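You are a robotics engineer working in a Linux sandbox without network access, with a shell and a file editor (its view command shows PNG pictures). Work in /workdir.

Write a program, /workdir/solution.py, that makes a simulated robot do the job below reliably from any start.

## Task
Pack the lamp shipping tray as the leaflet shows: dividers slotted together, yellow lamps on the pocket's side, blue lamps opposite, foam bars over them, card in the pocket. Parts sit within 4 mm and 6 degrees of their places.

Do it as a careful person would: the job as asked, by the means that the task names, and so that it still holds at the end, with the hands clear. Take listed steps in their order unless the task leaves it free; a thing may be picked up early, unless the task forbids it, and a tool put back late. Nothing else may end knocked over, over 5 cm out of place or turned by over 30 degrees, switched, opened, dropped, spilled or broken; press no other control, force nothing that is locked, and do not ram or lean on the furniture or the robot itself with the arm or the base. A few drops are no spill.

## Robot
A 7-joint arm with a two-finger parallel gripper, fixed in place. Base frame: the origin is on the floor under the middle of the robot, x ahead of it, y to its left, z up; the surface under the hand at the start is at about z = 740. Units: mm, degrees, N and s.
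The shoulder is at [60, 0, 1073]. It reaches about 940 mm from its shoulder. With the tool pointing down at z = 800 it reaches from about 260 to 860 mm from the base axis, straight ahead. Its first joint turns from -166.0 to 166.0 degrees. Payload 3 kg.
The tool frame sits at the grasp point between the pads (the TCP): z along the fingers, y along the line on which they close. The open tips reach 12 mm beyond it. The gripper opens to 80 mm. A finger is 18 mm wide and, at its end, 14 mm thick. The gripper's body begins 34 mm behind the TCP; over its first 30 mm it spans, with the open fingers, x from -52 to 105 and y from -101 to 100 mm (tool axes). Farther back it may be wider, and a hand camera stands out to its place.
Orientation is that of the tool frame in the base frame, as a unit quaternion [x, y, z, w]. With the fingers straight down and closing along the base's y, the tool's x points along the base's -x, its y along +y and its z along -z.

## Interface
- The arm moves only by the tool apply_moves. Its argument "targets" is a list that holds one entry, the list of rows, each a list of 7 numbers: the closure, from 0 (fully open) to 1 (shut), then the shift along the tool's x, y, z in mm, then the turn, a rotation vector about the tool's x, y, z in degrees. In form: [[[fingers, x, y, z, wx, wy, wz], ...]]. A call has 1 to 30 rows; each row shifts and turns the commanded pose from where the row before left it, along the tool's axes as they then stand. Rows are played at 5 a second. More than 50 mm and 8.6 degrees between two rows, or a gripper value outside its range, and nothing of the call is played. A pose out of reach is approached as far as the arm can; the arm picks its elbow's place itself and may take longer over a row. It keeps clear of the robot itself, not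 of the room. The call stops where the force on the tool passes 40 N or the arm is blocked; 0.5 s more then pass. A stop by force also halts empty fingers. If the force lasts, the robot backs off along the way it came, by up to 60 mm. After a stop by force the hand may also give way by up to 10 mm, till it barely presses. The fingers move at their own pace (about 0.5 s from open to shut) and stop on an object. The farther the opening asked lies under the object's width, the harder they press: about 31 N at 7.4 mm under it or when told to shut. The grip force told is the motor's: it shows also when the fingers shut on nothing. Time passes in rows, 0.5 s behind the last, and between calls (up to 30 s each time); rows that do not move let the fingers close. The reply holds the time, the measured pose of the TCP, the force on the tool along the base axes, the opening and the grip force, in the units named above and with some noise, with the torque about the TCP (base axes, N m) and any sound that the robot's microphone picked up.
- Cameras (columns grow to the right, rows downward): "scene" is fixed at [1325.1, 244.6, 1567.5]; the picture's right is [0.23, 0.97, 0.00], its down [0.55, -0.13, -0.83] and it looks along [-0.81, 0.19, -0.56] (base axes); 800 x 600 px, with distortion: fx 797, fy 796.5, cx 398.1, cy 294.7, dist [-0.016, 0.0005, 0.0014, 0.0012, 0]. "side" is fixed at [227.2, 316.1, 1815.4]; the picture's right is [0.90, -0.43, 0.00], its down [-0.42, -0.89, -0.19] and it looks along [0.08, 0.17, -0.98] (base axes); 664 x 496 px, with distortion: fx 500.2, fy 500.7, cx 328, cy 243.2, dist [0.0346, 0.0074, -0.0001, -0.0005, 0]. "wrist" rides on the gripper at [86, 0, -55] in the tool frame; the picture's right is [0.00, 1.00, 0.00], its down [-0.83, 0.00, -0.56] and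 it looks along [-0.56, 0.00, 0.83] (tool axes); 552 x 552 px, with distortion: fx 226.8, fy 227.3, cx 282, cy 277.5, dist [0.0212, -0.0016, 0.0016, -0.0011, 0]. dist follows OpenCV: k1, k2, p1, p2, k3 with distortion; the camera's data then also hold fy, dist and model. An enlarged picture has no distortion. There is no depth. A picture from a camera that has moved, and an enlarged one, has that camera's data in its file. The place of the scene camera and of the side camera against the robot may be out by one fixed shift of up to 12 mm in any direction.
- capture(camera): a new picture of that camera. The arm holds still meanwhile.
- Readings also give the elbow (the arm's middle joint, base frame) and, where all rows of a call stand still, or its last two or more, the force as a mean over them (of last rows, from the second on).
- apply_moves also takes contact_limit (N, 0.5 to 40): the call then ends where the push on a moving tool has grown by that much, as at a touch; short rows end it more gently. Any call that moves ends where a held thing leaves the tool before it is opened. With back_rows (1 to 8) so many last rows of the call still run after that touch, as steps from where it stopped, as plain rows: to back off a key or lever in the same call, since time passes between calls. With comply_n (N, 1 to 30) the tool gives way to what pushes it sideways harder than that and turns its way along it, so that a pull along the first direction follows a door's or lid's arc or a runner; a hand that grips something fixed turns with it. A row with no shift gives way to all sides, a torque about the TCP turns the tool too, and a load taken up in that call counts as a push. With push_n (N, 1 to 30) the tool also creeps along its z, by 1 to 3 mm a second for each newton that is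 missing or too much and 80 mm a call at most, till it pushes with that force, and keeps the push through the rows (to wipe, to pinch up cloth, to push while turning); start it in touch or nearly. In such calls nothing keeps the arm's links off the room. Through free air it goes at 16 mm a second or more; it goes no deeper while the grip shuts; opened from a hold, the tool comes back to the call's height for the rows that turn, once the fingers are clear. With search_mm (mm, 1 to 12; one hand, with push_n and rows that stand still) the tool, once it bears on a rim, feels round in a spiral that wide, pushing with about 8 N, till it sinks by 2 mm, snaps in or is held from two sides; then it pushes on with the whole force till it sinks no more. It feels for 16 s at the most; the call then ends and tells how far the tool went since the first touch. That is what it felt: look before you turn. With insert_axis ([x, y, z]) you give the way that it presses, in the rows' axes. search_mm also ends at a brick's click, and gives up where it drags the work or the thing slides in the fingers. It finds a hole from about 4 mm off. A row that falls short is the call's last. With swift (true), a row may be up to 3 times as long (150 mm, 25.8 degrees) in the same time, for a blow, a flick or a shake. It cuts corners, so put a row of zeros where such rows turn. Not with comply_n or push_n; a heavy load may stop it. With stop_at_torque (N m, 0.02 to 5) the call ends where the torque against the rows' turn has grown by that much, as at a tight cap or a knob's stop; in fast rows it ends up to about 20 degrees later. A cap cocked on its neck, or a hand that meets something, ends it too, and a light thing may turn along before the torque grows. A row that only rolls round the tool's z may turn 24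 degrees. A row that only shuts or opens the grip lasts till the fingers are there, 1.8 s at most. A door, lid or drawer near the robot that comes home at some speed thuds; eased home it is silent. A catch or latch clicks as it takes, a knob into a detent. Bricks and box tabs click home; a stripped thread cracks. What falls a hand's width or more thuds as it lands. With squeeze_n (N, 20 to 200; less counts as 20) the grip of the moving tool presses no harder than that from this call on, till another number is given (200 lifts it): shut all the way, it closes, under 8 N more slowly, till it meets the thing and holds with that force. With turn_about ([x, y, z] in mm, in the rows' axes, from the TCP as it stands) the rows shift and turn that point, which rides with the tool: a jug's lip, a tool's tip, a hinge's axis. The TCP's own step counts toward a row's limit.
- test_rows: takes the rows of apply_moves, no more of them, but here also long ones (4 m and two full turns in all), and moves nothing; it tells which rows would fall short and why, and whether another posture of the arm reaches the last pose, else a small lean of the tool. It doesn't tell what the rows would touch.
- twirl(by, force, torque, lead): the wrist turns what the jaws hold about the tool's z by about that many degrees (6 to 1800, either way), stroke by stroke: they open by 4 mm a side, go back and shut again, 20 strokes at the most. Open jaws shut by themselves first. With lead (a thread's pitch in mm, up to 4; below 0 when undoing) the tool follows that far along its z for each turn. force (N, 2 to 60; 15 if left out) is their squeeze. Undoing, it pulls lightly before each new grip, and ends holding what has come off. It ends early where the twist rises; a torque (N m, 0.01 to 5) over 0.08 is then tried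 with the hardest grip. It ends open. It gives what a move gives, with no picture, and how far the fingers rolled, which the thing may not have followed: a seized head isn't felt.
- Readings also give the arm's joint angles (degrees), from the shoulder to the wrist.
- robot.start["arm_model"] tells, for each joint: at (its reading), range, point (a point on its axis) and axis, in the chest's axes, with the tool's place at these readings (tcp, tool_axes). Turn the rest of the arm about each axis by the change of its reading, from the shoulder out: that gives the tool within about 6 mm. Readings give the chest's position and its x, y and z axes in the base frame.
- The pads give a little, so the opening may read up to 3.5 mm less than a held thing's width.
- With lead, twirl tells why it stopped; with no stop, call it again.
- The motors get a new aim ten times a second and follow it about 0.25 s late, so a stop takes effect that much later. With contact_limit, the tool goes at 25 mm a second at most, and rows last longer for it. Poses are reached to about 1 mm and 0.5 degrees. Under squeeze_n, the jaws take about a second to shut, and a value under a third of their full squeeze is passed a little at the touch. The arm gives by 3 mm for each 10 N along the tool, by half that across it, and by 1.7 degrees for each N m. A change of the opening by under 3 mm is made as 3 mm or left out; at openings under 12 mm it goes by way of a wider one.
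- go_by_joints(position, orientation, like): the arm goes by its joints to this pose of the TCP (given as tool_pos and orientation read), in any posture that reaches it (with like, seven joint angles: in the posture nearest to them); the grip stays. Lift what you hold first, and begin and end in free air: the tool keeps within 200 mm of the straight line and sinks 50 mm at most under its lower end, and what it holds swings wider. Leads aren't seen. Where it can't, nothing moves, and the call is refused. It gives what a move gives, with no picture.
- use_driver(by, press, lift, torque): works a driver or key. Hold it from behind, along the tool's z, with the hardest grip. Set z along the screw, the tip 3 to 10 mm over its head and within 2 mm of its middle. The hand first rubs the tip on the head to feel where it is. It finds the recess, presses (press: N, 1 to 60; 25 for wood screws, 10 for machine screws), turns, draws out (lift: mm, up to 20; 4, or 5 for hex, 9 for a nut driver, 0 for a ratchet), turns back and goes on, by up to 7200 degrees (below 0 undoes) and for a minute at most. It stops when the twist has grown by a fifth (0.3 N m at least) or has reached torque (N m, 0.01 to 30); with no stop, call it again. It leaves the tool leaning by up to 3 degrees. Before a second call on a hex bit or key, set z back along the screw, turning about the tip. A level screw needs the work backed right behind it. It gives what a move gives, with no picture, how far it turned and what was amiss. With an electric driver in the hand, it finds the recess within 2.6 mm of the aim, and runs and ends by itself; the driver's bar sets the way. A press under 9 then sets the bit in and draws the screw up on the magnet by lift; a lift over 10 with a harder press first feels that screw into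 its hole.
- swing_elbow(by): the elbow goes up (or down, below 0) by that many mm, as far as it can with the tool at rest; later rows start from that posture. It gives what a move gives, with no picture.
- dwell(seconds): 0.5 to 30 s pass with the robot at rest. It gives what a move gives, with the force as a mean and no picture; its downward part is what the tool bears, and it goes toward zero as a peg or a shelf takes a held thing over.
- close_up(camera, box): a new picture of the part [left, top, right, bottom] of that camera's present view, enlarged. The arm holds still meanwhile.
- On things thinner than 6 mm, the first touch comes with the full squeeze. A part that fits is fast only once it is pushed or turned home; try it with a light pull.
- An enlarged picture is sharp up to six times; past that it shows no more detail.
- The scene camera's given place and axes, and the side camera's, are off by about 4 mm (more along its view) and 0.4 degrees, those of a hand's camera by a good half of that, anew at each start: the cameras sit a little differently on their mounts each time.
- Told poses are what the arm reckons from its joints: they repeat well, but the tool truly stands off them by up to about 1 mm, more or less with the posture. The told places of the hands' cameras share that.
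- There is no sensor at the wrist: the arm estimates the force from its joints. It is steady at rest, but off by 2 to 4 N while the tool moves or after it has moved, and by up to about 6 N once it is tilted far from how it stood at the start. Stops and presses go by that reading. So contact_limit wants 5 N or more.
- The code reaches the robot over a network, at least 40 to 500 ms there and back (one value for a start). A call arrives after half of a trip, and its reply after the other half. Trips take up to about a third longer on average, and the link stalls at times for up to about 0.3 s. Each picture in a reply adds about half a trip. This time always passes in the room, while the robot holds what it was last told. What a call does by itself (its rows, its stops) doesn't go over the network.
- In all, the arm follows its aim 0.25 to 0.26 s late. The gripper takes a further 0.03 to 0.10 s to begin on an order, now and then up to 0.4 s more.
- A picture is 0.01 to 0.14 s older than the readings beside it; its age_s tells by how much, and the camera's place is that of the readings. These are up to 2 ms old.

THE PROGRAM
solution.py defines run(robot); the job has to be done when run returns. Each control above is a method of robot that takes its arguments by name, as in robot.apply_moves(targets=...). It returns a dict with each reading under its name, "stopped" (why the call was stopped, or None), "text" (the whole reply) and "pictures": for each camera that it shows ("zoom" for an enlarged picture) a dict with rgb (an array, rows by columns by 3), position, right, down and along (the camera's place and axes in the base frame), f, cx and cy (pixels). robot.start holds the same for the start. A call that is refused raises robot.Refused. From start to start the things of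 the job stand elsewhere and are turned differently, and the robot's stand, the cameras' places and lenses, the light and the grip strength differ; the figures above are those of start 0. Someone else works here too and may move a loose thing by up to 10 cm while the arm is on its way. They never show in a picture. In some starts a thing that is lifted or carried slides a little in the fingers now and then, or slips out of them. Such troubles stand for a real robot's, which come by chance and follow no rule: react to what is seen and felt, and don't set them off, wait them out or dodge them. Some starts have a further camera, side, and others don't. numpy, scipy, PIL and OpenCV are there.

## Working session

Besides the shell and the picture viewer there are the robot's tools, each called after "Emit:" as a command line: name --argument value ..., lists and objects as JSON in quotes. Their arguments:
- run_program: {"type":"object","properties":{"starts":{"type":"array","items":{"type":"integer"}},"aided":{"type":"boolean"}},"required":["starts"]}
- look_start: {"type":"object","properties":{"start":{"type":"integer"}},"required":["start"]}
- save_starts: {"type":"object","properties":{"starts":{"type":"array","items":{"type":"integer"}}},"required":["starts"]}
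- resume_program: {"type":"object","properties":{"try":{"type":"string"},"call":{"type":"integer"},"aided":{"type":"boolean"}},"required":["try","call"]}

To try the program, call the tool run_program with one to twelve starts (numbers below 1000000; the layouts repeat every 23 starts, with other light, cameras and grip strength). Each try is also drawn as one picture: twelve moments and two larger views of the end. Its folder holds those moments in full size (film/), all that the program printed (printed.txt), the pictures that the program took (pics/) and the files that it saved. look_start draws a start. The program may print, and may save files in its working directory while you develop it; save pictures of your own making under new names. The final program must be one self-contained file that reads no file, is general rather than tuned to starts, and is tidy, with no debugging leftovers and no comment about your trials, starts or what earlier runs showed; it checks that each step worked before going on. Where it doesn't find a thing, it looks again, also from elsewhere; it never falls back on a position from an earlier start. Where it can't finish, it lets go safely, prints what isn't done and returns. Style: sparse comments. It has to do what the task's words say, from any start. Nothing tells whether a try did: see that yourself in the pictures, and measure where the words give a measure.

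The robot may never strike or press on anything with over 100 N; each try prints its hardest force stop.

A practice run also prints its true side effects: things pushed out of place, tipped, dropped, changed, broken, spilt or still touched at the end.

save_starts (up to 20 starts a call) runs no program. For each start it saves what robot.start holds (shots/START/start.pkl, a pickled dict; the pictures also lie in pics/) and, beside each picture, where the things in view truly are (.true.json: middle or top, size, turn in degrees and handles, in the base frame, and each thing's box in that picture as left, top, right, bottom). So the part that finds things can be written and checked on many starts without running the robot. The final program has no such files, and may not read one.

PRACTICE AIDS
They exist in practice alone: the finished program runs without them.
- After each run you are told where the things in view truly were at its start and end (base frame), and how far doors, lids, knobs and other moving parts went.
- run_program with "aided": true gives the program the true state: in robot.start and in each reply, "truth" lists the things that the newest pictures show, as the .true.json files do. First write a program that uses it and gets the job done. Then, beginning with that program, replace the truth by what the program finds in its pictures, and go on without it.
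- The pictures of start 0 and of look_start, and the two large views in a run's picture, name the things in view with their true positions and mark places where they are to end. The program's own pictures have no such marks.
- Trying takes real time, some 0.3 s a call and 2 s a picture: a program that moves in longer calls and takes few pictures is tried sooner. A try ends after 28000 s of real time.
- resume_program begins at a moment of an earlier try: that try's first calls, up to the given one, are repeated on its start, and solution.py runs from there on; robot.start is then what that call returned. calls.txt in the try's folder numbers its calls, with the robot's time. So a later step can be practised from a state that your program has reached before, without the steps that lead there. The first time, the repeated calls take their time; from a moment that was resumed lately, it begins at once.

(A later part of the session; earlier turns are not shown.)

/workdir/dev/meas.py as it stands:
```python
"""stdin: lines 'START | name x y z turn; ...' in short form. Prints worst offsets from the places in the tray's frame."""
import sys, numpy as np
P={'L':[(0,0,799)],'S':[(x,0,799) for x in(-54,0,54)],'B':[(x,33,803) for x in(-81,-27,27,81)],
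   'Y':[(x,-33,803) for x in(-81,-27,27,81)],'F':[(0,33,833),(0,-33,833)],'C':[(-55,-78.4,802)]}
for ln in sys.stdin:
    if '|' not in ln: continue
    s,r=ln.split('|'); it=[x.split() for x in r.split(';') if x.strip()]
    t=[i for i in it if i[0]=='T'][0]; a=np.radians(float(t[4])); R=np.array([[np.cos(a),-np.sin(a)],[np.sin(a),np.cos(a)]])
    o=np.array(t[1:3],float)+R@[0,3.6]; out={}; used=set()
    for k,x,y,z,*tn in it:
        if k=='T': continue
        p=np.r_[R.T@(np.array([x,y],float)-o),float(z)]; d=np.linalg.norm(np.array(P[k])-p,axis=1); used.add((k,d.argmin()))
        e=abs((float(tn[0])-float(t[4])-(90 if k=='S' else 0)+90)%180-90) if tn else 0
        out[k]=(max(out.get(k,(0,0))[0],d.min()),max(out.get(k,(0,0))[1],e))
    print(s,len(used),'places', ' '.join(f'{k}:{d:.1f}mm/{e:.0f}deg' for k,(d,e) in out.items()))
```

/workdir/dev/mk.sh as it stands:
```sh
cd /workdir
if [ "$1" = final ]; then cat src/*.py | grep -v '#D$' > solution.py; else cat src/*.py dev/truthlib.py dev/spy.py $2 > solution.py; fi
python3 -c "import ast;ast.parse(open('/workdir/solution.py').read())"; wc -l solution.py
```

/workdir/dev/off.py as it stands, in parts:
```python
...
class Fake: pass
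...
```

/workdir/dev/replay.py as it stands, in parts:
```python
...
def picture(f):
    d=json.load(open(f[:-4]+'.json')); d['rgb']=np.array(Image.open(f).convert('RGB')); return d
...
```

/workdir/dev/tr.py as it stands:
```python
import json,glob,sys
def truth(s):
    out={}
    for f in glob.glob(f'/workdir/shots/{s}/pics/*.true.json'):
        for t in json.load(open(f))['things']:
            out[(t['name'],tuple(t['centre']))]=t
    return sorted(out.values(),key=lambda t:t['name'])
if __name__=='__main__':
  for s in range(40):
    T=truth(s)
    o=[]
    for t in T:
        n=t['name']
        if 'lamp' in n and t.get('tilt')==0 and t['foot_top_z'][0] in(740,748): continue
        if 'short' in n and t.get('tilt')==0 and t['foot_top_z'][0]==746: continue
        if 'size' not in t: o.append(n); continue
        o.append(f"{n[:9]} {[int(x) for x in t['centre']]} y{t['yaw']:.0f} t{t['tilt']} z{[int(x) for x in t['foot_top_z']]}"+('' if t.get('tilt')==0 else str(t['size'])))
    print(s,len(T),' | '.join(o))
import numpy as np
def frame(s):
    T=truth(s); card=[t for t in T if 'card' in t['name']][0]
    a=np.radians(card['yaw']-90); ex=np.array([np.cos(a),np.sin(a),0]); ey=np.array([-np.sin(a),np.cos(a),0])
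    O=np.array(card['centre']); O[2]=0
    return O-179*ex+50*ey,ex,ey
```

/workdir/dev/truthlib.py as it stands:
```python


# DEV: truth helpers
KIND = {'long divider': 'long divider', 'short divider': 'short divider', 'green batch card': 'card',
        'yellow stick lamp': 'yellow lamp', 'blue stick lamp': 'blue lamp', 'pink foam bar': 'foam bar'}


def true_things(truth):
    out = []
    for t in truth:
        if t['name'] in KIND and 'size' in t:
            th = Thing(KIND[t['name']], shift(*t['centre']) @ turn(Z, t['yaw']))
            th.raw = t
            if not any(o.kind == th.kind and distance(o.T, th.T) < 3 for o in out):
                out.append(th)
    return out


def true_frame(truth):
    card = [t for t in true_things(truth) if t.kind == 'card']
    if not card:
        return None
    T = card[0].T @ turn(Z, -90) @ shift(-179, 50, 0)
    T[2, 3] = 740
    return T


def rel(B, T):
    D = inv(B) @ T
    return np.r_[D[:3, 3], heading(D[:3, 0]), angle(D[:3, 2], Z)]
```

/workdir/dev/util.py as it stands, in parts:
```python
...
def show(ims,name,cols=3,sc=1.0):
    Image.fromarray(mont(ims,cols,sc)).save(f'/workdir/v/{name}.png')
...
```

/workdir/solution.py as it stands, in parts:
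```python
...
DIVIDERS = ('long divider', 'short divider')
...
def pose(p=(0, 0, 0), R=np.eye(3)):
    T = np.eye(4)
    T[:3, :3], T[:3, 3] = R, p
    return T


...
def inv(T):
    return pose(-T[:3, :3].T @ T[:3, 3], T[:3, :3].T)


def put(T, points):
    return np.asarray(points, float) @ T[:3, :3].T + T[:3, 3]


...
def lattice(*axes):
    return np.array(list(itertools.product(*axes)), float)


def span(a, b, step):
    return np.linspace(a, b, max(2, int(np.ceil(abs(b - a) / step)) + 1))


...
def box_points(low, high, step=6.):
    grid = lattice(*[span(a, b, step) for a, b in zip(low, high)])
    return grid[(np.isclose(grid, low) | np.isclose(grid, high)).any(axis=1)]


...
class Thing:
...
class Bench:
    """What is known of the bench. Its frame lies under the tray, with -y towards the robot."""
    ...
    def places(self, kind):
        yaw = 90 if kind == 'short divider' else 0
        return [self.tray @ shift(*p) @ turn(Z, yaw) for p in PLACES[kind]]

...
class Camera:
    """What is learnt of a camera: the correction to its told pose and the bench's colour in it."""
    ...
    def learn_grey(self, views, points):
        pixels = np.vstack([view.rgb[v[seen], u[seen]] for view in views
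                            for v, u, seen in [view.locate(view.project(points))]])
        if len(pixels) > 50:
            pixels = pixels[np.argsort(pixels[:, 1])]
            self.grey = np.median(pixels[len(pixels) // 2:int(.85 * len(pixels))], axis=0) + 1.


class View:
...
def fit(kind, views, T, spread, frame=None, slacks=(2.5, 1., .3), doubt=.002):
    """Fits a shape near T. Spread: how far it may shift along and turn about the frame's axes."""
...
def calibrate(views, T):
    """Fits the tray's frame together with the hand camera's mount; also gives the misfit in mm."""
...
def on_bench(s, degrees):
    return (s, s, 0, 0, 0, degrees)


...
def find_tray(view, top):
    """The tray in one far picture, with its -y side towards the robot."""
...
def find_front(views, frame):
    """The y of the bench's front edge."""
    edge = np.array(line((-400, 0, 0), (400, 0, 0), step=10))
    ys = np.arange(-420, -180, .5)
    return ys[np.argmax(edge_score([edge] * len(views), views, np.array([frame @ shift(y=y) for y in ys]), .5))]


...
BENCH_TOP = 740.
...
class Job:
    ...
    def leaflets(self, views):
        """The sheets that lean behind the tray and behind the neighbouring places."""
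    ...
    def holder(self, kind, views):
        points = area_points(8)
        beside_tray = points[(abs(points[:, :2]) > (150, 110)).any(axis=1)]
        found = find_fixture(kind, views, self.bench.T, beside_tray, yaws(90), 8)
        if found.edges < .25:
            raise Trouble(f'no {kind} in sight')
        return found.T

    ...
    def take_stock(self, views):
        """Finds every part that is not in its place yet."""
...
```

Emit:
run_program --starts '[208,209,210,211]' --aided false

```text
start 208: the program ran to its end; ended at 794 s after 460 calls; force stops 0; side effects: none; picture: runs/055_start208/film.png
truly, at the start (base frame, mm): long divider middle [676.0, 139.0, 742.0], turned 48.0 degrees; short divider middle [567.0, 239.0, 771.0], turned 45.0 degrees; short divider middle [590.0, 216.0, 771.0], turned 45.0 degrees; short divider middle [614.0, 192.0, 771.0], turned 45.0 degrees; green batch card middle [544.0, 262.0, 783.0], turned 45.0 degrees; yellow stick lamp middle [55.0, 514.0, 797.0], turned 37.0 degrees; yellow stick lamp middle [254.0, 701.0, 797.0], turned -21.0 degrees; yellow stick lamp middle [426.0, 641.0, 797.0], turned 53.0 degrees; yellow stick lamp middle [137.0, 603.0, 797.0], turned -20.0 degrees; pink foam bar middle [304.0, 278.0, 749.0], turned -37.0 degrees; blue stick lamp middle [479.0, 730.0, 797.0], turned -118.0 degrees; blue stick lamp middle [179.0, 380.0, 797.0], turned 91.0 degrees; blue stick lamp middle [250.0, 600.0, 805.0], turned -45.0 degrees; blue stick lamp middle [205.0, 668.0, 797.0], turned 107.0 degrees; pink foam bar middle [360.0, 332.0, 749.0], turned -45.0 degrees; yellow lead middle [73.0, 660.0, 743.0]
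truly, at the end (base frame, mm): long divider middle [453.0, 424.0, 799.0], turned -45.0 degrees; short divider middle [414.0, 462.0, 799.0], turned 45.0 degrees; short divider middle [453.0, 424.0, 799.0], turned 45.0 degrees; short divider middle [492.0, 387.0, 799.0], turned 45.0 degrees; green batch card middle [359.0, 408.0, 802.0], turned 135.0 degrees; yellow stick lamp middle [487.0, 343.0, 803.0], turned 37.0 degrees; yellow stick lamp middle [373.0, 458.0, 803.0], turned -21.0 degrees; yellow stick lamp middle [449.0, 382.0, 803.0], turned 53.0 degrees; yellow stick lamp middle [410.0, 420.0, 803.0], turned -20.0 degrees; pink foam bar middle [475.0, 448.0, 833.0], turned -45.0 degrees; blue stick lamp middle [457.0, 467.0, 803.0], turned 17.0 degrees; blue stick lamp middle [533.0, 391.0, 803.0], turned 121.0 degrees; blue stick lamp middle [419.0, 505.0, 803.0], turned -45.0 degrees; blue stick lamp middle [495.0, 429.0, 803.0], turned 107.0 degrees; pink foam bar middle [429.0, 401.0, 833.0], turned 135.0 degrees; lamp shipping tray middle [450.0, 421.0, 775.0], turned -45.0 degrees
Looking again: no free way
The tray is packed.

start 209: the program ran to its end; ended at 1247 s after 722 calls; force stops 0; side effects: none; picture: runs/055_start209/film.png
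truly, at the start (base frame, mm): long divider middle [632.0, 236.0, 765.0], turned 42.0 degrees; short divider middle [496.0, 310.0, 771.0], turned 45.0 degrees; short divider middle [520.0, 286.0, 771.0], turned 45.0 degrees; short divider middle [543.0, 263.0, 771.0], turned 45.0 degrees; green batch card middle [473.0, 333.0, 783.0], turned 45.0 degrees; yellow stick lamp middle [138.0, 537.0, 805.0], turned -45.0 degrees; yellow stick lamp middle [-10.0, 585.0, 797.0], turned 142.0 degrees; yellow stick lamp middle [226.0, 624.0, 805.0], turned -45.0 degrees; yellow stick lamp middle [24.0, 523.0, 797.0], turned -13.0 degrees; pink foam bar middle [163.0, 409.0, 749.0], turned -46.0 degrees; blue stick lamp middle [175.0, 488.0, 797.0], turned 83.0 degrees; blue stick lamp middle [283.0, 817.0, 797.0], turned -99.0 degrees; blue stick lamp middle [365.0, 702.0, 797.0], turned -51.0 degrees; blue stick lamp middle [96.0, 716.0, 797.0], turned 176.0 degrees; pink foam bar middle [312.0, 370.0, 749.0], turned -42.0 degrees; lamp shipping tray middle [379.0, 492.0, 775.0], turned -45.0 degrees
truly, at the end (base frame, mm): long divider middle [383.0, 494.0, 799.0], turned 135.0 degrees; short divider middle [345.0, 533.0, 799.0], turned 45.0 degrees; short divider middle [383.0, 495.0, 799.0], turned 45.0 degrees; short divider middle [421.0, 456.0, 799.0], turned 45.0 degrees; green batch card middle [473.0, 333.0, 783.0], turned 45.0 degrees; yellow stick lamp middle [138.0, 537.0, 805.0], turned -45.0 degrees; yellow stick lamp middle [-10.0, 585.0, 797.0], turned 142.0 degrees; yellow stick lamp middle [226.0, 624.0, 805.0], turned -45.0 degrees; yellow stick lamp middle [24.0, 523.0, 797.0], turned -13.0 degrees; pink foam bar middle [163.0, 409.0, 749.0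], turned -46.0 degrees; blue stick lamp middle [387.0, 537.0, 803.0], turned 83.0 degrees; blue stick lamp middle [350.0, 858.0, 755.0], turned 125.0 degrees; blue stick lamp middle [348.0, 576.0, 803.0], turned -52.0 degrees; blue stick lamp middle [425.0, 499.0, 803.0], turned 176.0 degrees; pink foam bar middle [312.0, 370.0, 749.0], turned -42.0 degrees; leaflet middle [602.0, 677.0, 873.0], turned -41.0 degrees
Looking again: stopped in row 5: the held thing left the tool; the commanded pose is now the measured one
Looking again: no blue lamp within reach
Looking again: no blue lamp within reach
Looking again: no blue lamp within reach
Looking again: no blue lamp within reach
Looking again: no blue lamp within reach
Looking again: no blue lamp within reach
Looking again: no blue lamp within reach
Looking again: no blue lamp within reach
Looking again: no blue lamp within reach
Looking again: no blue lamp within reach
Looking again: no blue lamp within reach
Looking again: no blue lamp within reach
Looking again: no blue lamp within reach
Looking again: no blue lamp within reach
Looking again: no blue lamp within reach
Not packed: 1 x blue lamp, 4 x yellow lamp, 2 x foam bar, 1 x card

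start 210: the program ran to its end; ended at 664 s after 403 calls; force stops 0; side effects: none; picture: runs/055_start210/film.png
truly, at the start (base frame, mm): long divider middle [684.0, -276.0, 745.0], turned 3.0 degrees; short divider middle [670.0, -132.0, 771.0], turned 0.0 degrees; short divider middle [670.0, -165.0, 771.0], turned 0.0 degrees; short divider middle [670.0, -198.0, 771.0], turned 0.0 degrees; green batch card middle [670.0, -99.0, 783.0], turned 0.0 degrees; yellow stick lamp middle [474.0, 272.0, 797.0], turned 30.0 degrees; yellow stick lamp middle [855.0, 385.0, 797.0], turned 119.0 degrees; yellow stick lamp middle [600.0, 439.0, 797.0], turned 57.0 degrees; yellow stick lamp middle [875.0, 256.0, 797.0], turned -144.0 degrees; pink foam bar middle [518.0, -143.0, 749.0], turned 87.0 degrees; blue stick lamp middle [577.0, 348.0, 805.0], turned -90.0 degrees; blue stick lamp middle [504.0, 411.0, 797.0], turned 144.0 degrees; blue stick lamp middle [497.0, 348.0, 797.0], turned -28.0 degrees; blue stick lamp middle [661.0, 436.0, 797.0], turned 48.0 degrees; pink foam bar middle [538.0, 125.0, 749.0], turned 110.0 degrees; lamp shipping tray middle [716.0, 80.0, 775.0], turned -90.0 degrees
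truly, at the end (base frame, mm): long divider middle [719.0, 79.0, 799.0], turned 90.0 degrees; short divider middle [719.0, 26.0, 799.0], turned 0.0 degrees; short divider middle [719.0, 80.0, 799.0], turned 0.0 degrees; short divider middle [719.0, 133.0, 799.0], turned 0.0 degrees; green batch card middle [641.0, 134.0, 802.0], turned 90.0 degrees; yellow stick lamp middle [686.0, 107.0, 803.0], turned 31.0 degrees; yellow stick lamp middle [686.0, -2.0, 803.0], turned 149.0 degrees; yellow stick lamp middle [686.0, 160.0, 803.0], turned 57.0 degrees; yellow stick lamp middle [686.0, 52.0, 803.0], turned -85.0 degrees; pink foam bar middle [753.0, 79.0, 833.0], turned 90.0 degrees; blue stick lamp middle [752.0, 160.0, 803.0], turned -90.0 degrees; blue stick lamp middle [752.0, 106.0, 803.0], turned 159.0 degrees; blue stick lamp middle [752.0, -2.0, 803.0], turned -27.0 degrees; blue stick lamp middle [752.0, 52.0, 803.0], turned 48.0 degrees; pink foam bar middle [687.0, 79.0, 833.0], turned 90.0 degrees; lamp shipping tray middle [716.0, 79.0, 775.0], turned -90.0 degrees
truly, parts that move: brown sample box right front ear turns from 90 (shut) to 0 (open) degrees: -0 at the start, -0 to -0 on the way, -0 at the end
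The tray is packed.

start 211: the program ran to its end; ended at 709 s after 427 calls; force stops 0; side effects: none; picture: runs/055_start211/film.png
truly, at the start (base frame, mm): long divider middle [811.0, 218.0, 765.0], turned 46.0 degrees; short divider middle [673.0, 274.0, 771.0], turned 45.0 degrees; short divider middle [697.0, 251.0, 771.0], turned 45.0 degrees; short divider middle [720.0, 228.0, 771.0], turned 45.0 degrees; green batch card middle [650.0, 298.0, 783.0], turned 45.0 degrees; yellow stick lamp middle [540.0, 740.0, 797.0], turned -166.0 degrees; yellow stick lamp middle [230.0, 635.0, 797.0], turned 69.0 degrees; yellow stick lamp middle [333.0, 441.0, 797.0], turned -175.0 degrees; yellow stick lamp middle [439.0, 748.0, 797.0], turned -106.0 degrees; pink foam bar middle [417.0, 291.0, 749.0], turned -41.0 degrees; blue stick lamp middle [220.0, 466.0, 797.0], turned -19.0 degrees; blue stick lamp middle [267.0, 422.0, 797.0], turned -153.0 degrees; blue stick lamp middle [419.0, 815.0, 797.0], turned 112.0 degrees; blue stick lamp middle [170.0, 539.0, 797.0], turned 116.0 degrees; pink foam bar middle [484.0, 339.0, 749.0], turned -49.0 degrees; remote middle [716.0, 41.0, 748.0], turned -48.0 degrees
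truly, at the end (base frame, mm): long divider middle [559.0, 460.0, 799.0], turned 135.0 degrees; short divider middle [519.0, 498.0, 799.0], turned 45.0 degrees; short divider middle [558.0, 460.0, 799.0], turned 45.0 degrees; short divider middle [597.0, 421.0, 799.0], turned 45.0 degrees; green batch card middle [465.0, 443.0, 802.0], turned 135.0 degrees; yellow stick lamp middle [516.0, 454.0, 803.0], turned -106.0 degrees; yellow stick lamp middle [555.0, 418.0, 803.0], turned 69.0 degrees; yellow stick lamp middle [478.0, 493.0, 803.0], turned -175.0 degrees; yellow stick lamp middle [593.0, 380.0, 803.0], turned -166.0 degrees; pink foam bar middle [581.0, 484.0, 833.0], turned -45.0 degrees; blue stick lamp middle [563.0, 502.0, 803.0], turned -19.0 degrees; blue stick lamp middle [639.0, 426.0, 803.0], turned 147.0 degrees; blue stick lamp middle [601.0, 464.0, 803.0], turned 52.0 degrees; blue stick lamp middle [524.0, 540.0, 803.0], turned 116.0 degrees; pink foam bar middle [535.0, 437.0, 833.0], turned -45.0 degrees; lamp shipping tray middle [556.0, 457.0, 775.0], turned -45.0 degrees
The tray is packed.
```

```bash
cd /workdir; python3 dev/meas.py <<'E'
204 | L 487 531 799 135; S 525 492 799 45; S 487 530 799 45; S 449 569 799 45; C 392 513 802 135; Y 407 565 803; Y 484 488 803; Y 445 526 803; Y 522 449 803; F 511 554 833 -45; B 492 573 803; B 455 611 803; B 568 496 803; B 530 535 803; F 464 508 833 135; T 485 528 775 -45
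205 | L 595 424 799 135; S 556 461 799 45; S 634 386 799 45; S 595 424 799 45; C 500 409 802 135; Y 514 458 803; Y 590 382 803; Y 629 344 803; Y 553 420 803; F 617 447 833 135; B 599 467 803; B 561 504 803; B 675 390 803; B 637 428 803; F 571 401 833 -45; T 592 421 775 -45
206 | L 593 354 799 135; S 631 315 799 45; S 593 353 799 45; S 556 392 799 45; C 498 336 802 135; Y 589 312 803; Y 551 349 803; Y 513 388 803; Y 627 274 803; F 617 377 833 -45; B 598 397 803; B 560 434 803; B 674 320 803; B 636 359 803; F 570 330 833 -45; T 591 351 775 -45
207 | L 320 620 799 180; S 320 620 799 90; S 266 621 799 90; S 375 621 799 90; C 265 542 802 180; Y 240 588 803; Y 294 587 803; Y 401 587 803; Y 348 587 803; F 321 653 833 -180; B 347 653 803; B 402 653 803; B 240 654 803; B 293 654 803; F 320 588 833 0; T 320 616 775 0
208 | L 453 424 799 -45; S 414 462 799 45; S 453 424 799 45; S 492 387 799 45; C 359 408 802 135; Y 487 343 803; Y 373 458 803; Y 449 382 803; Y 410 420 803; F 475 448 833 -45; B 457 467 803; B 533 391 803; B 419 505 803; B 495 429 803; F 429 401 833 135; T 450 421 775 -45
210 | L 719 79 799 90; S 719 26 799 0; S 719 80 799 0; S 719 133 799 0; C 641 134 802 90; Y 686 107 803; Y 686 -2 803; Y 686 160 803; Y 686 52 803; F 753 79 833 90; B 752 160 803; B 752 106 803; B 752 -2 803; B 752 52 803; F 687 79 833 90; T 716 79 775 -90
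211 | L 559 460 799 135; S 519 498 799 45; S 558 460 799 45; S 597 421 799 45; C 465 443 802 135; Y 516 454 803; Y 555 418 803; Y 478 493 803; Y 593 380 803; F 581 484 833 -45; B 563 502 803; B 639 426 803; B 601 464 803; B 524 540 803; F 535 437 833 -45; T 556 457 775 -45
E
ls runs/055_start209 runs/055_start209/film; grep -n "left the tool" runs/055_start209/calls.txt; ls runs/055_start209/pics | wc -l
```

```text
204  15 places L:0.7mm/0deg S:0.8mm/0deg C:1.6mm/0deg Y:1.1mm/0deg F:0.8mm/0deg B:1.4mm/0deg
205  15 places L:0.6mm/0deg S:1.4mm/0deg C:2.0mm/0deg Y:1.2mm/0deg F:0.9mm/0deg B:1.0mm/0deg
206  15 places L:0.7mm/0deg S:0.8mm/0deg C:1.6mm/0deg Y:1.2mm/0deg F:0.3mm/0deg B:1.2mm/0deg
207  15 places L:0.4mm/0deg S:1.7mm/0deg C:0.8mm/0deg Y:1.7mm/0deg F:1.4mm/0deg B:1.7mm/0deg
208  15 places L:0.6mm/0deg S:2.1mm/0deg C:1.3mm/0deg Y:1.2mm/0deg F:1.4mm/0deg B:1.4mm/0deg
210  15 places L:0.6mm/0deg S:1.2mm/0deg C:0.2mm/0deg Y:1.2mm/0deg F:0.4mm/0deg B:0.6mm/0deg
211  15 places L:0.6mm/0deg S:1.4mm/0deg C:0.8mm/0deg Y:1.3mm/0deg F:1.4mm/0deg B:0.6mm/0deg
runs/055_start209:
calls.txt
film
film.png
pics
printed.txt
solution.py

runs/055_start209/film:
00_0s.png
01_33s.png
02_64s.png
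03_135s.png
04_198s.png
05_282s.png
06_348s.png
07_503s.png
08_704s.png
09_957s.png
10_1069s.png
11_1247s.png
292
```

View /workdir/runs/055_start209/film.png

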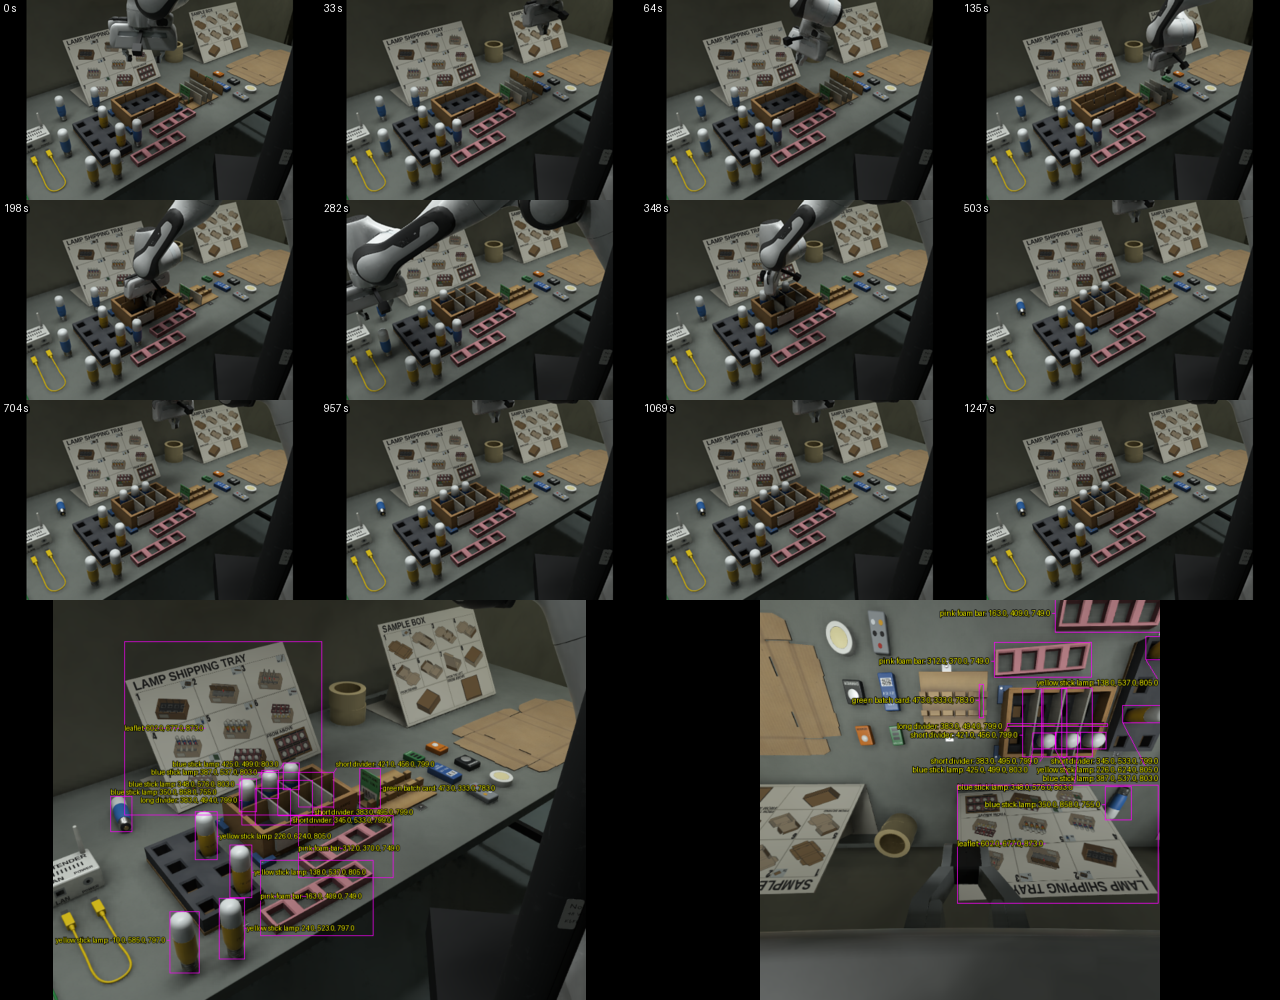

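```bash
cd /workdir; ls dev; cat dev/off.py; cat dev/replay.py; cat dev/spy.py; grep -n "" runs/055_start209/calls.txt | sed -n '200,250p' | cut -c1-200
```

```text
aided_job.py
b1.py
b2.py
b3.py
b4.py
b5.py
b6.py
base.py
c1.py
c2.py
c3.py
cal1.py
cal2.py
col.py
d1.py
d2.py
d3.py
drop.py
dsum.sh
e1.py
e2.py
e3.py
e4.py
ed.py
ex1.py
ex2.py
fit0.py
fix0.npy
g1.py
g10.py
g11.py
g12.py
g2.py
g3.py
g4.py
g5.py
g6.py
g7.py
g8.py
g9.py
lampeval.py
lay.py
lay2.py
leaf.py
lib.py
m1.py
m2.py
m3.py
m4.py
m5.py
m6.py
m7.py
m8.py
m9.py
mc.py
meas.py
mk.sh
mk_aided.sh
mkdrop.sh
mont.py
off.py
only1.py
p1.py
p2.py
p3.py
p4.py
p5.py
p6.py
plantest.py
q1.py
q10.py
q11.py
q2.py
q3.py
q4.py
q5.py
q6.py
q7.py
q8.py
q9.py
r1.py
r2.py
r3.py
r4.py
r5.py
r6.py
r7.py
replay.py
sag.py
sl1.py
sl2.py
spy.py
stockeval.py
sum.sh
t1.py
t2.py
tr.py
truthlib.py
util.py
# offline job on a recorded run
from lib import *
import resource
class Fake: pass
def restore(run,state='state012.pkl'):
    d=pickle.load(open(f'/workdir/runs/{run}/{state}','rb'))
    b=Bench(d['T']); b.tray,b.stand,b.rack,b.fixtures,b.clutter,b.front=[d[k] for k in('tray','stand','rack','fixtures','clutter','front')]
    b.sheets=d.get('sheets',[]); b.things=[Thing(k,T) for k,T in d['things']]
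    j=Job.__new__(Job); j.bench=b; j.camera=Camera(); j.camera.mount=d['mount']; j.camera.grey=d['grey']; j.arm=Fake(); j.arm.T=d['tool']; j.held=None; j.last_seen=collections.defaultdict(list); j.lookouts={}; j.aside=0
    j.first_views=[view(f,j.camera) for f in pics(run,'wide')[:7]]
    return j
def report(j):
    for t in j.bench.things: dbg('  stock',t.kind,rel(j.bench.T,t.T).round())
def mem(): return resource.getrusage(0).ru_maxrss//1000
import lib; lib.report=report
def case(run,n):
    """job and the seven wide views that end before picture n, with the state of that moment"""
    j=restore(run,'state%03d.pkl'%n)
    vs=[view(pics(run,'%03d_wide'%k)[0],j.camera) for k in range(n-7,n)]
    tr=true_things(sum([v.d['truth'] for v in vs],[]))
    return j,vs,tr
# rebuilds the first map of a final-build run from its saved pictures
from off import *
import json
from PIL import Image
def picture(f):
    d=json.load(open(f[:-4]+'.json')); d['rgb']=np.array(Image.open(f).convert('RGB')); return d
def rebuild(run):
    fs=sorted(glob.glob(f'/workdir/runs/{run}/pics/*.png'))
    start={f[-9:-4].strip('_'):picture(f) for f in fs if '/000_' in f}
    start={('side' if k=='side' else k):v for k,v in start.items()}
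    rest=[f for f in fs if '/000_' not in f]
    cam=Camera(); full=View(start['wrist'],cam)
    s=int(run.split('start')[1])
    on_tool=pose((86,0,-55),np.transpose([[0,1,0],[-.828,0,-.561],[-.561,0,.828]]))
    def v(f,w=0):
        d=picture(f); t=View(d,cam).told@inv(on_tool); return View(d,cam,t,w)
    j=Job.__new__(Job); j.camera=cam; j.arm=Fake(); j.held=None; j.lookouts={}; j.aside=0; j.first_views=[]
    T=find_tray(View(start['scene'],Camera()),BENCH_TOP).T
    j.bench=bench=Bench(T); views=[v(f) for f in rest[:7]]; cal=[v(f) for f in rest[7:12] if 'zoom' in f]
    cam.learn_grey(views, put(bench.T, lattice(span(-400, 400, 10), span(-250, 130, 10), [0])))
    bench.T = bench.tray = fit('tray', views, bench.T, on_bench(10, 1.5), slacks=(8, 4, 1.5)).T
    bench.sheets=j.leaflets(views)
    T,mis=calibrate(views+cal,bench.T); bench.T=bench.tray=T
    bench.front=find_front(views,bench.T)
    bench.stand, bench.rack = j.holder('stand', views), j.holder('rack', views)
    bench.fixtures = [put(bench.stand, box_points((-84.5, -70, 0), (84.5, 70, 6))),
                          put(bench.stand, box_points((-82, -26, 0), (82, 26, 30))),
                          put(bench.rack, box_points((-58, -118, 0), (58, 118, 34)))]
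    j.take_stock(views); j.first_views=views; j.arm.T=views[-1].told@inv(on_tool)
    return j,views,mis
if __name__=='__main__':
    j,views,mis=rebuild(sys.argv[1]); b=j.bench
    print('front',b.front,'misfit',mis,'clutter',len(b.clutter))
    for t in b.things: print(t.kind,rel(b.T,t.T).round())
    edge = np.array(line((-400, 0, 0), (400, 0, 0), step=10)); ys = np.arange(-420, -180, .5)
    sc=edge_score([edge] * len(views), views, np.array([b.T @ shift(y=y) for y in ys]), .5)
    print([(ys[k],round(float(sc[k]),3)) for k in range(1,len(ys)-1) if sc[k]>sc[k-1] and sc[k]>sc[k+1] and sc[k]>.05])
    show([v.rgb for v in views],'wide',4,.7)


# DEV instrumentation
import pickle
import resource
import time
np.set_printoptions(suppress=True, linewidth=200, precision=1)
SPY = None


class Spy:
    def __init__(self, robot):
        self.robot, self.start, self.n, self.tag, self.last = robot, robot.start, 0, '', robot.start
        self.truth = robot.start.get('truth')
        self.Refused, self.calls, self.t0 = robot.Refused, 0, time.time()
        self.wides, self.seen = [], []
        self.B = true_frame(self.truth) if self.truth else None

    def __getattr__(self, name):
        def call(**kw):
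            r = getattr(self.robot, name)(**kw)
            self.calls += 1
            self.truth = r.get('truth', self.truth)
            if name == 'capture' and self.tag == 'wide':
                self.wides = (self.wides + [r.get('truth') or []])[-7:]
                self.seen = sum(self.wides, [])
            if 'tool_pos' in r:
                self.last = r
            if r.get('stopped') and 'as was asked' not in r['stopped']:
                print('   stop@%d:' % self.calls, r['stopped'][:70], np.round(r.get('wrist_force', 0), 1))
            if 'heard' in r['text']:
                print('   sound@%d:' % self.calls, [l for l in r['text'].split('\n') if 'heard' in l][:2])
            if name in ('capture', 'close_up'):
                d = dict(list(r['pictures'].values())[0])
                d.update(png=cv2.imencode('.png', d['rgb'][..., ::-1])[1].tobytes(), truth=r.get('truth'), call=self.calls,
                         tool_pos=self.last['tool_pos'], orientation=self.last['orientation'], grip=self.last['grip_width'])
                del d['rgb']
                pickle.dump(d, open('p%03d_%s.pkl' % (self.n, self.tag.replace(' ', '_')), 'wb'))
                self.n += 1
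            return r
        return call


def spy(robot):
    global SPY
    SPY = Spy(robot)
    return SPY


def tag(name):
    SPY.tag = name


def calls():
    return '[call %d p%d t%.0f real %.0f cpu %.0f %dMB]' % (SPY.calls, SPY.n, SPY.last['time_s'], time.time() - SPY.t0, time.process_time(), resource.getrusage(0).ru_maxrss / 1e3)


def dbg(*a):
    print(*a)


def true_T():
    return SPY.B if SPY.B is not None else np.eye(4)


def err(kind, T, truth=None):
    if not SPY.truth:
        return ''
    c = [t for t in true_things(truth or SPY.truth) if t.kind == kind]
    if not c:
        return 'unseen'
    t = min(c, key=lambda t: distance(t.T, T))
    return 'err%s tilt %.0f/%.0f' % (true_T()[:3, :3].T @ (T[:3, 3] - t.T[:3, 3]), angle(T[:3, 2], Z), t.raw['tilt'])


def report(job):
    b = job.bench
    for t in b.things:
        if t in b.loose(t.kind):
            print('  stock', t.kind, rel(b.T, t.T).round(), err(t.kind, t.T, SPY.seen))
    print('  missing', {k: job.missing(k) for k in PLACES if job.missing(k)}, 'front', b.front, calls())
    save(job, 'state%03d.pkl' % SPY.n)


def save(job, name):
    b = job.bench
    pickle.dump(dict(T=b.T, tray=b.tray, stand=b.stand, rack=b.rack, fixtures=b.fixtures, sheets=b.sheets, clutter=b.clutter, front=b.front,
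                     things=[(t.kind, t.T) for t in b.things], mount=job.camera.mount, grey=job.camera.grey, tool=job.arm.T), open(name, 'wb'))


def finish(job):
    if job.bench:
        save(job, 'state_end.pkl')
    print('END', calls())
    print(' ' * 2500)
200:200 373.0 s apply_moves
201:201 374.4 s apply_moves
202:202 375.9 s apply_moves
203:203 377.6 s apply_moves
204:204 379.8 s apply_moves
205:205 386.1 s apply_moves
206:206 387.1 s apply_moves
207:207 388.1 s apply_moves
208:208 389.1 s apply_moves
209:209 389.4 s capture
210:210 391.6 s apply_moves
211:211 392.8 s apply_moves
212:212 393.7 s apply_moves
213:213 394.6 s apply_moves
214:214 394.8 s capture
215:215 397.1 s apply_moves
216:216 398.1 s apply_moves
217:217 398.3 s capture
218:218 400.7 s apply_moves
219:219 401.7 s apply_moves
220:220 402.6 s apply_moves
221:221 403.6 s apply_moves
222:222 403.8 s capture
223:223 406.2 s apply_moves
224:224 407.1 s apply_moves
225:225 408.1 s apply_moves
226:226 409.0 s apply_moves
227:227 409.2 s capture
228:228 411.7 s apply_moves
229:229 412.6 s apply_moves
230:230 413.6 s apply_moves
231:231 414.5 s apply_moves
232:232 414.8 s capture
233:233 417.3 s apply_moves
234:234 418.2 s apply_moves
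235:235 419.2 s apply_moves
236:236 420.2 s apply_moves
237:237 420.4 s capture
238:238 447.0 s apply_moves
239:239 450.0 s apply_moves
240:240 451.0 s apply_moves
241:241 451.9 s apply_moves
242:242 452.8 s apply_moves
243:243 453.1 s capture
244:244 455.4 s apply_moves
245:245 456.4 s apply_moves
246:246 457.4 s apply_moves
247:247 458.4 s apply_moves
248:248 458.6 s capture
249:249 460.9 s apply_moves
250:250 461.8 s apply_moves
```

```bash
cd /workdir; sh dev/mk.sh dev; cat dev/lib.py; ls runs/055_start209/pics | grep png | sed -n '1,110p' | tr '\n' ' '
```

```text
2120 solution.py
import sys,glob,pickle,time,os
sys.path.insert(0,'/workdir/dev')
for f in sorted(glob.glob('/workdir/src/*.py'))+['/workdir/dev/truthlib.py']:
    exec(compile(open(f).read(),f,'exec'))
from util import load,show
from tr import truth,frame
np.set_printoptions(suppress=True,linewidth=200,precision=2)
def toolof(d): return pose(d['tool_pos'],Rotation.from_quat(d['orientation']).as_matrix())
def view(f,cam):
    d=load(f); v=View(d,cam,toolof(d),d['grip']) if d['rgb'].shape[1]==552 else View(d,cam); v.d=d; v.name=f; return v
def pics(run,pat): return sorted(glob.glob(f'/workdir/runs/{run}/p*{pat}*.pkl'))
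def trueT(s):
    O,ex,ey=frame(s); return pose([O[0],O[1],740],np.array([ex,ey,Z]).T)
def rough_cam(run):
    cam=Camera(); s=int(run.split('start')[1]); B=trueT(s)
    if os.path.exists(f'/workdir/runs/{run}/cal.npy'): cam.mount[:]=np.load(f'/workdir/runs/{run}/cal.npy')[4:10]
    cam.learn_grey([view(f,cam) for f in pics(run,'wide')[:6]],put(B,lattice(span(-400,400,10),span(-260,140,10),[0]))); return cam
def calT(run): c=np.load(f'/workdir/runs/{run}/cal.npy'); return shift(c[0],c[1],c[2]-70)@turn(Z,c[3])
PAL=np.array([(150,90,30),(255,230,0),(255,90,170),(0,80,255),(0,200,0),(155,155,155),(90,110,110),(0,0,0)],float)
def paint(v): return (np.clip(v.colours@PAL,0,255)*np.where(v.open,1,.3)[...,None]).astype(np.uint8)
def edgeim(v,s=1):
    e=v.edges(s); m=np.clip(np.linalg.norm(e,axis=2),0,1); h=(np.arctan2(e[...,1],e[...,0])%(2*np.pi))/(2*np.pi)*179
    return cv2.cvtColor(np.stack([h,np.full_like(h,200),m*255],-1).astype(np.uint8),cv2.COLOR_HSV2RGB)
def overlay(v,items,sc=1.):
    im=cv2.resize(np.clip(255*(v.rgb/255.)**.7,0,255).astype(np.uint8),None,fx=sc,fy=sc,interpolation=cv2.INTER_CUBIC)
    for kind,T in items:
        L=SHAPES[kind].lines_seen(put(inv(T),v.eye))
        if not len(L): continue
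        a=v.project(put(T,L[:,:3]-.8*L[:,3:6])); b=v.project(put(T,L[:,:3]+.8*L[:,3:6]))
        for p,q in zip(a,b): cv2.line(im,tuple((((p+.5)*sc-.5)*16).astype(int)),tuple((((q+.5)*sc-.5)*16).astype(int)),(255,0,0) if 'lamp' not in kind else (255,0,255),1,cv2.LINE_AA,4)
    return im
def tthings(v): return true_things(v.d['truth'])
def rel(B,T):
    D=inv(B)@T; return np.r_[D[:3,3],heading(D[:3,0]),angle(D[:3,2],Z)]
def dbg(*a):
    if os.environ.get('DBG'): print(*a)
def tag(*a): pass
def err(*a): return ''
def calls(): return ''
000_scene.png 000_side.png 000_wrist.png 006_wrist.png 012_wrist.png 018_wrist.png 024_wrist.png 030_wrist.png 036_wrist.png 042_wrist.png 045_zoom.png 047_zoom.png 050_zoom.png 052_zoom.png 055_zoom.png 058_wrist.png 063_wrist.png 078_zoom.png 081_wrist.png 086_zoom.png 104_zoom.png 106_wrist.png 112_zoom.png 129_zoom.png 131_wrist.png 137_zoom.png 152_zoom.png 154_wrist.png 158_zoom.png 164_zoom.png 172_zoom.png 175_wrist.png 180_zoom.png 189_zoom.png 198_zoom.png 200_wrist.png 205_zoom.png 214_zoom.png 221_zoom.png 223_wrist.png 228_zoom.png 243_wrist.png 248_wrist.png 251_wrist.png 256_wrist.png 262_wrist.png 267_wrist.png 272_wrist.png 279_wrist.png 284_wrist.png 289_wrist.png 294_wrist.png 300_wrist.png 305_wrist.png 307_wrist.png 314_wrist.png 319_wrist.png 324_wrist.png 329_wrist.png 335_wrist.png 340_wrist.png 343_wrist.png 348_wrist.png 353_wrist.png 355_wrist.png 360_wrist.png 365_wrist.png 370_wrist.png 377_wrist.png 383_wrist.png 387_wrist.png 392_wrist.png 397_wrist.png 399_wrist.png 404_wrist.png 410_wrist.png 417_wrist.png 422_wrist.png 427_wrist.png 432_wrist.png 437_wrist.png 442_wrist.png 449_wrist.png 455_wrist.png 460_wrist.png 466_wrist.png 471_wrist.png 476_wrist.png 479_wrist.png 485_wrist.png 492_wrist.png 497_wrist.png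 502_wrist.png 507_wrist.png 512_wrist.png 517_wrist.png 521_wrist.png 528_wrist.png 533_wrist.png 536_wrist.png 541_wrist.png 546_wrist.png 548_wrist.png 554_wrist.png 561_wrist.png 566_wrist.png 570_wrist.png 575_wrist.png 580_wrist.png 585_wrist.png 
```

```bash
cd /workdir; cp bak/final_ctx11.py solution.py; cd dev; cat > f1.py <<'E'
from replay import *
run='055_start209'
fs=sorted(glob.glob(f'/workdir/runs/{run}/pics/*.png'))
Job.overview=lambda self,*a: []
import replay
on_tool=pose((86,0,-55),np.transpose([[0,1,0],[-.828,0,-.561],[-.561,0,.828]]))
Job.__init__
cam=Camera()
def v(f,w=0):
    d=picture(f); t=View(d,cam).told@inv(on_tool); return View(d,cam,t,w)
rest=[f for f in fs if '/000_' not in f]
j=Job.__new__(Job); j.camera=cam; j.arm=Fake(); j.held=None; j.lookouts={}; j.aside=0; j.first_views=[]; j.last_seen=collections.defaultdict(list)
T=find_tray(View(picture(fs[0]),Camera()),BENCH_TOP).T
j.bench=bench=Bench(T); views=[v(f) for f in rest[:7]]; cal=[v(f) for f in rest[7:12] if 'zoom' in f]
cam.learn_grey(views, put(bench.T, lattice(span(-400, 400, 10), span(-250, 130, 10), [0])))
bench.T = bench.tray = fit('tray', views, bench.T, on_bench(10, 1.5), slacks=(8, 4, 1.5)).T
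bench.sheets=j.leaflets(views)
T,mis=calibrate(views+cal,bench.T); bench.T=bench.tray=T
bench.front=find_front(views,bench.T)
bench.stand, bench.rack = j.holder('stand', views), j.holder('rack', views)
bench.fixtures = [put(bench.stand, box_points((-84.5, -70, 0), (84.5, 70, 6))),put(bench.stand, box_points((-82, -26, 0), (82, 26, 30))),put(bench.rack, box_points((-58, -118, 0), (58, 118, 34)))]
j.first_views=views
later=[v(f) for f in rest if int(os.path.basename(f)[:3]) in (243,248,251,256,262,267,272)]
for k in DIVIDERS:
    for p in bench.places(k): bench.things.append(Thing(k,p))
j.take_stock(later); j.arm.T=later[-1].told@inv(on_tool)
for t in bench.things: print(t.kind,rel(bench.T,t.T).round(),t.T[:3,3].round(),t.T[:3,2].round(2))
b=bench
pickle.dump(dict(T=b.T, tray=b.tray, stand=b.stand, rack=b.rack, fixtures=b.fixtures, sheets=b.sheets, clutter=b.clutter, front=b.front,
   things=[(t.kind, t.T) for t in b.things], mount=cam.mount, grey=cam.grey, tool=j.arm.T), open(f'/workdir/runs/{run}/state.pkl', 'wb'))
show([x.rgb for x in later],'wide',4,.7)
E
time python3 f1.py
```

```text
long divider [ 0.  0. 59. -0.  0.] [383. 494. 799.] [0. 0. 1.]
short divider [-54.   0.  59.  90.   0.] [344. 532. 799.] [0. 0. 1.]
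short divider [ 0.  0. 59. 90.  0.] [383. 494. 799.] [0. 0. 1.]
short divider [54.  0. 59. 90.  0.] [421. 456. 799.] [0. 0. 1.]
blue lamp [-26.  33.  63.  45.   0.] [388. 536. 803.] [-0.  0.  1.]
blue lamp [-280.  232.   16.   81.   90.] [349. 856. 756.] [0.81 0.59 0.  ]
blue lamp [-81.  33.  63.  45.   0.] [349. 575. 803.] [-0.  0.  1.]
blue lamp [28. 34. 63. -0.  0.] [426. 498. 803.] [-0.  0.  1.]
yellow lamp [-202. -143.   65.   45.    0.] [138. 536. 805.] [-0.  0.  1.]
yellow lamp [-202.  -19.   65.   45.    0.] [227. 624. 805.] [-0.  0.  1.]
yellow lamp [-341. -213.   57.   45.    0.] [ -9. 584. 797.] [-0.  0.  1.]
yellow lamp [-273. -233.   57.   45.    0.] [ 25. 523. 797.] [-0.  0.  1.]
foam bar [  39. -138.    9.    3.    0.] [313. 369. 749.] [0. 0. 1.]
foam bar [ -94. -216.    9.   -0.    0.] [164. 408. 749.] [0. 0. 1.]
card [179. -50.  43.  90.   0.] [474. 332. 784.] [0. 0. 1.]
real	0m49.147s
user	0m50.371s
sys	0m0.282s
```

```bash
cd /workdir/dev; cat mc.py; echo ------; cat base.py | head -40; ls -t *.py | head -20; ls ../runs/*/state012.pkl | wc -l
```

```text
# Monte Carlo of fallen lamps
from off import *
import glob,os
def states():
    seen={}
    for f in sorted(glob.glob('/workdir/runs/*/state012.pkl'),reverse=True):
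        run=os.path.basename(os.path.dirname(f)); lay=int(run.split('start')[1])%23
        seen.setdefault(lay,run)
    return seen
def simulate(j,th,log):
    b=j.bench
    for step in range(8):
        others=[t for t in b.loose(th.kind) if t is not th]
        try:
            real=b.loose
            keep=[th]
            # only this lamp is asked for
            p=choose_one(j,th)
        except Trouble as e:
            return False
        log.append(('F' if p.final else 'S' if p.hold.slides else 'C' if p.thing is not th else 'R')+'%.0f'%p.cost)
        if p.final: return True
        p.thing.T=p.target
    return False
def choose_one(j,th):
    b=j.bench; cls=b.loose; first=[True]
    def loose(kind):
        if kind==th.kind and len(first)<3: first.append(1); return [th]
        return cls(kind)
    b.loose=loose
    try: return j.choose(th.kind)
    finally: del b.loose
def make(run,rng):
    j=restore(run); b=j.bench
    for kind in DIVIDERS:
        for t,P in zip([t for t in b.things if t.kind==kind],b.places(kind)): t.T=P
    order=[]
    for kind in LAMPS:
        ts=sorted([t for t in b.things if t.kind==kind],key=lambda t:distance(t.T,shift(*SHOULDER))); order+=list(zip(ts,b.places(kind)))
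    k=rng.integers(len(order))
    for t,P in order[:k]: t.T=P
    th=order[k][0]; src=put(inv(b.T),th.T[:3,3]); obst=b.obstacles(th); obst=obst[obst[:,2]>b.top+6]
    for _ in range(300):
        a=rng.uniform(0,360); p=src[:2]+50*put(turn(Z,a),X)[:2]+rng.normal(0,25,2)-unit(src[:2])*rng.uniform(0,50)
        onrack=all(abs(put(inv(b.rack),put(b.T,(*p,0)))[:2])<np.array(RACK_HALF)-5)
        T=b.T@shift(*p,50.5 if onrack else 16)@turn(Z,a)@turn(Y,90)
        if p[1]>b.front+20 and gap(obst,T,own_box(th.kind)[None]*.95)>0 and not all(abs(p)<np.add(TRAY_OUTER,10)) and not (p[1]>150 and abs(p[0]-20)<200):
            th.T=T; return j,th,src
    return None
if __name__=='__main__':
    S=states(); part=int(sys.argv[1]); seeds=eval(sys.argv[2])
    for seed in seeds[part::2]:
        rng=np.random.default_rng(seed); lay=seed%23; m=make(S[lay],rng)
        if not m: continue
        j,th,src=m; at=rel(j.bench.T,th.T).round(); hd=heading(put(inv(j.bench.T)@th.T,Z)-put(inv(j.bench.T)@th.T,0*Z)); log=[]; t=time.time(); d=np.linalg.norm((th.T[:3,3]-SHOULDER)[:2])
        ok=simulate(j,th,log)
        print(seed,'OK' if ok else 'FAIL',at[:3],'head %.0f'%hd,'dist %.0f'%d,' '.join(log),'%.0fs'%(time.time()-t),flush=True)
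------
import numpy as np, pickle, cv2, time
from scipy.spatial.transform import Rotation as Rot

def down(yaw):
    """Fingers down; yaw is the heading (deg) of the tool's x."""
    c,s=np.cos(np.radians(yaw)),np.sin(np.radians(yaw))
    return np.array([[c,s,0],[s,-c,0],[0,0,-1.]])

class Arm:
    def __init__(s,robot):
        s.robot=robot; s.r=robot.start; s.grip=0.; s.n=0; s.log=[]
    @property
    def p(s): return np.array(s.r['tool_pos'],float)
    @property
    def R(s): return Rot.from_quat(s.r['orientation']).as_matrix()
    def rows(s,p,R,step=45,turn=8,via=None):
        p0,R0=s.p,s.R
        rv=Rot.from_matrix(R0.T@R).as_rotvec()
        if via is not None:
            rv=via
        n=int(max(1,np.ceil(np.linalg.norm(p-p0)/step),np.ceil(np.degrees(np.linalg.norm(rv))/turn)))
        out=[];Rk=R0
        for k in range(n):
            out.append([s.grip,*(Rk.T@(p-p0)/n),*np.degrees(rv/n)])
            Rk=Rk@Rot.from_rotvec(rv/n).as_matrix()
        return [[float(x) for x in r] for r in out]
    def play(s,rows,**kw):
        for i in range(0,len(rows),30):
            s.r=s.robot.apply_moves(targets=[rows[i:i+30]],**kw)
            if s.r['stopped']: print('STOP',s.r['stopped']); break
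        return s.r
    def go(s,p,R,**kw):
        p=np.array(p,float)
        rv=Rot.from_matrix(s.R.T@R).as_rotvec()
        via=None
        if abs(rv[2])>0.3 and np.hypot(rv[0],rv[1])<0.05:
            j7=s.r['joint angles'][6]+np.degrees(rv[2])+np.degrees(np.arctan2(p[1],p[0]-60)-np.arctan2(s.p[1],s.p[0]-60))
            if j7>125: via=rv-[0,0,2*np.pi]
            if j7<-215: via=rv+[0,0,2*np.pi]
        s.play(s.rows(p,R,via=via),**kw)
f1.py
meas.py
d3.py
d2.py
off.py
d1.py
c3.py
c2.py
c1.py
b6.py
sl2.py
sl1.py
b5.py
lib.py
b4.py
b3.py
b2.py
replay.py
b1.py
t2.py
120
```

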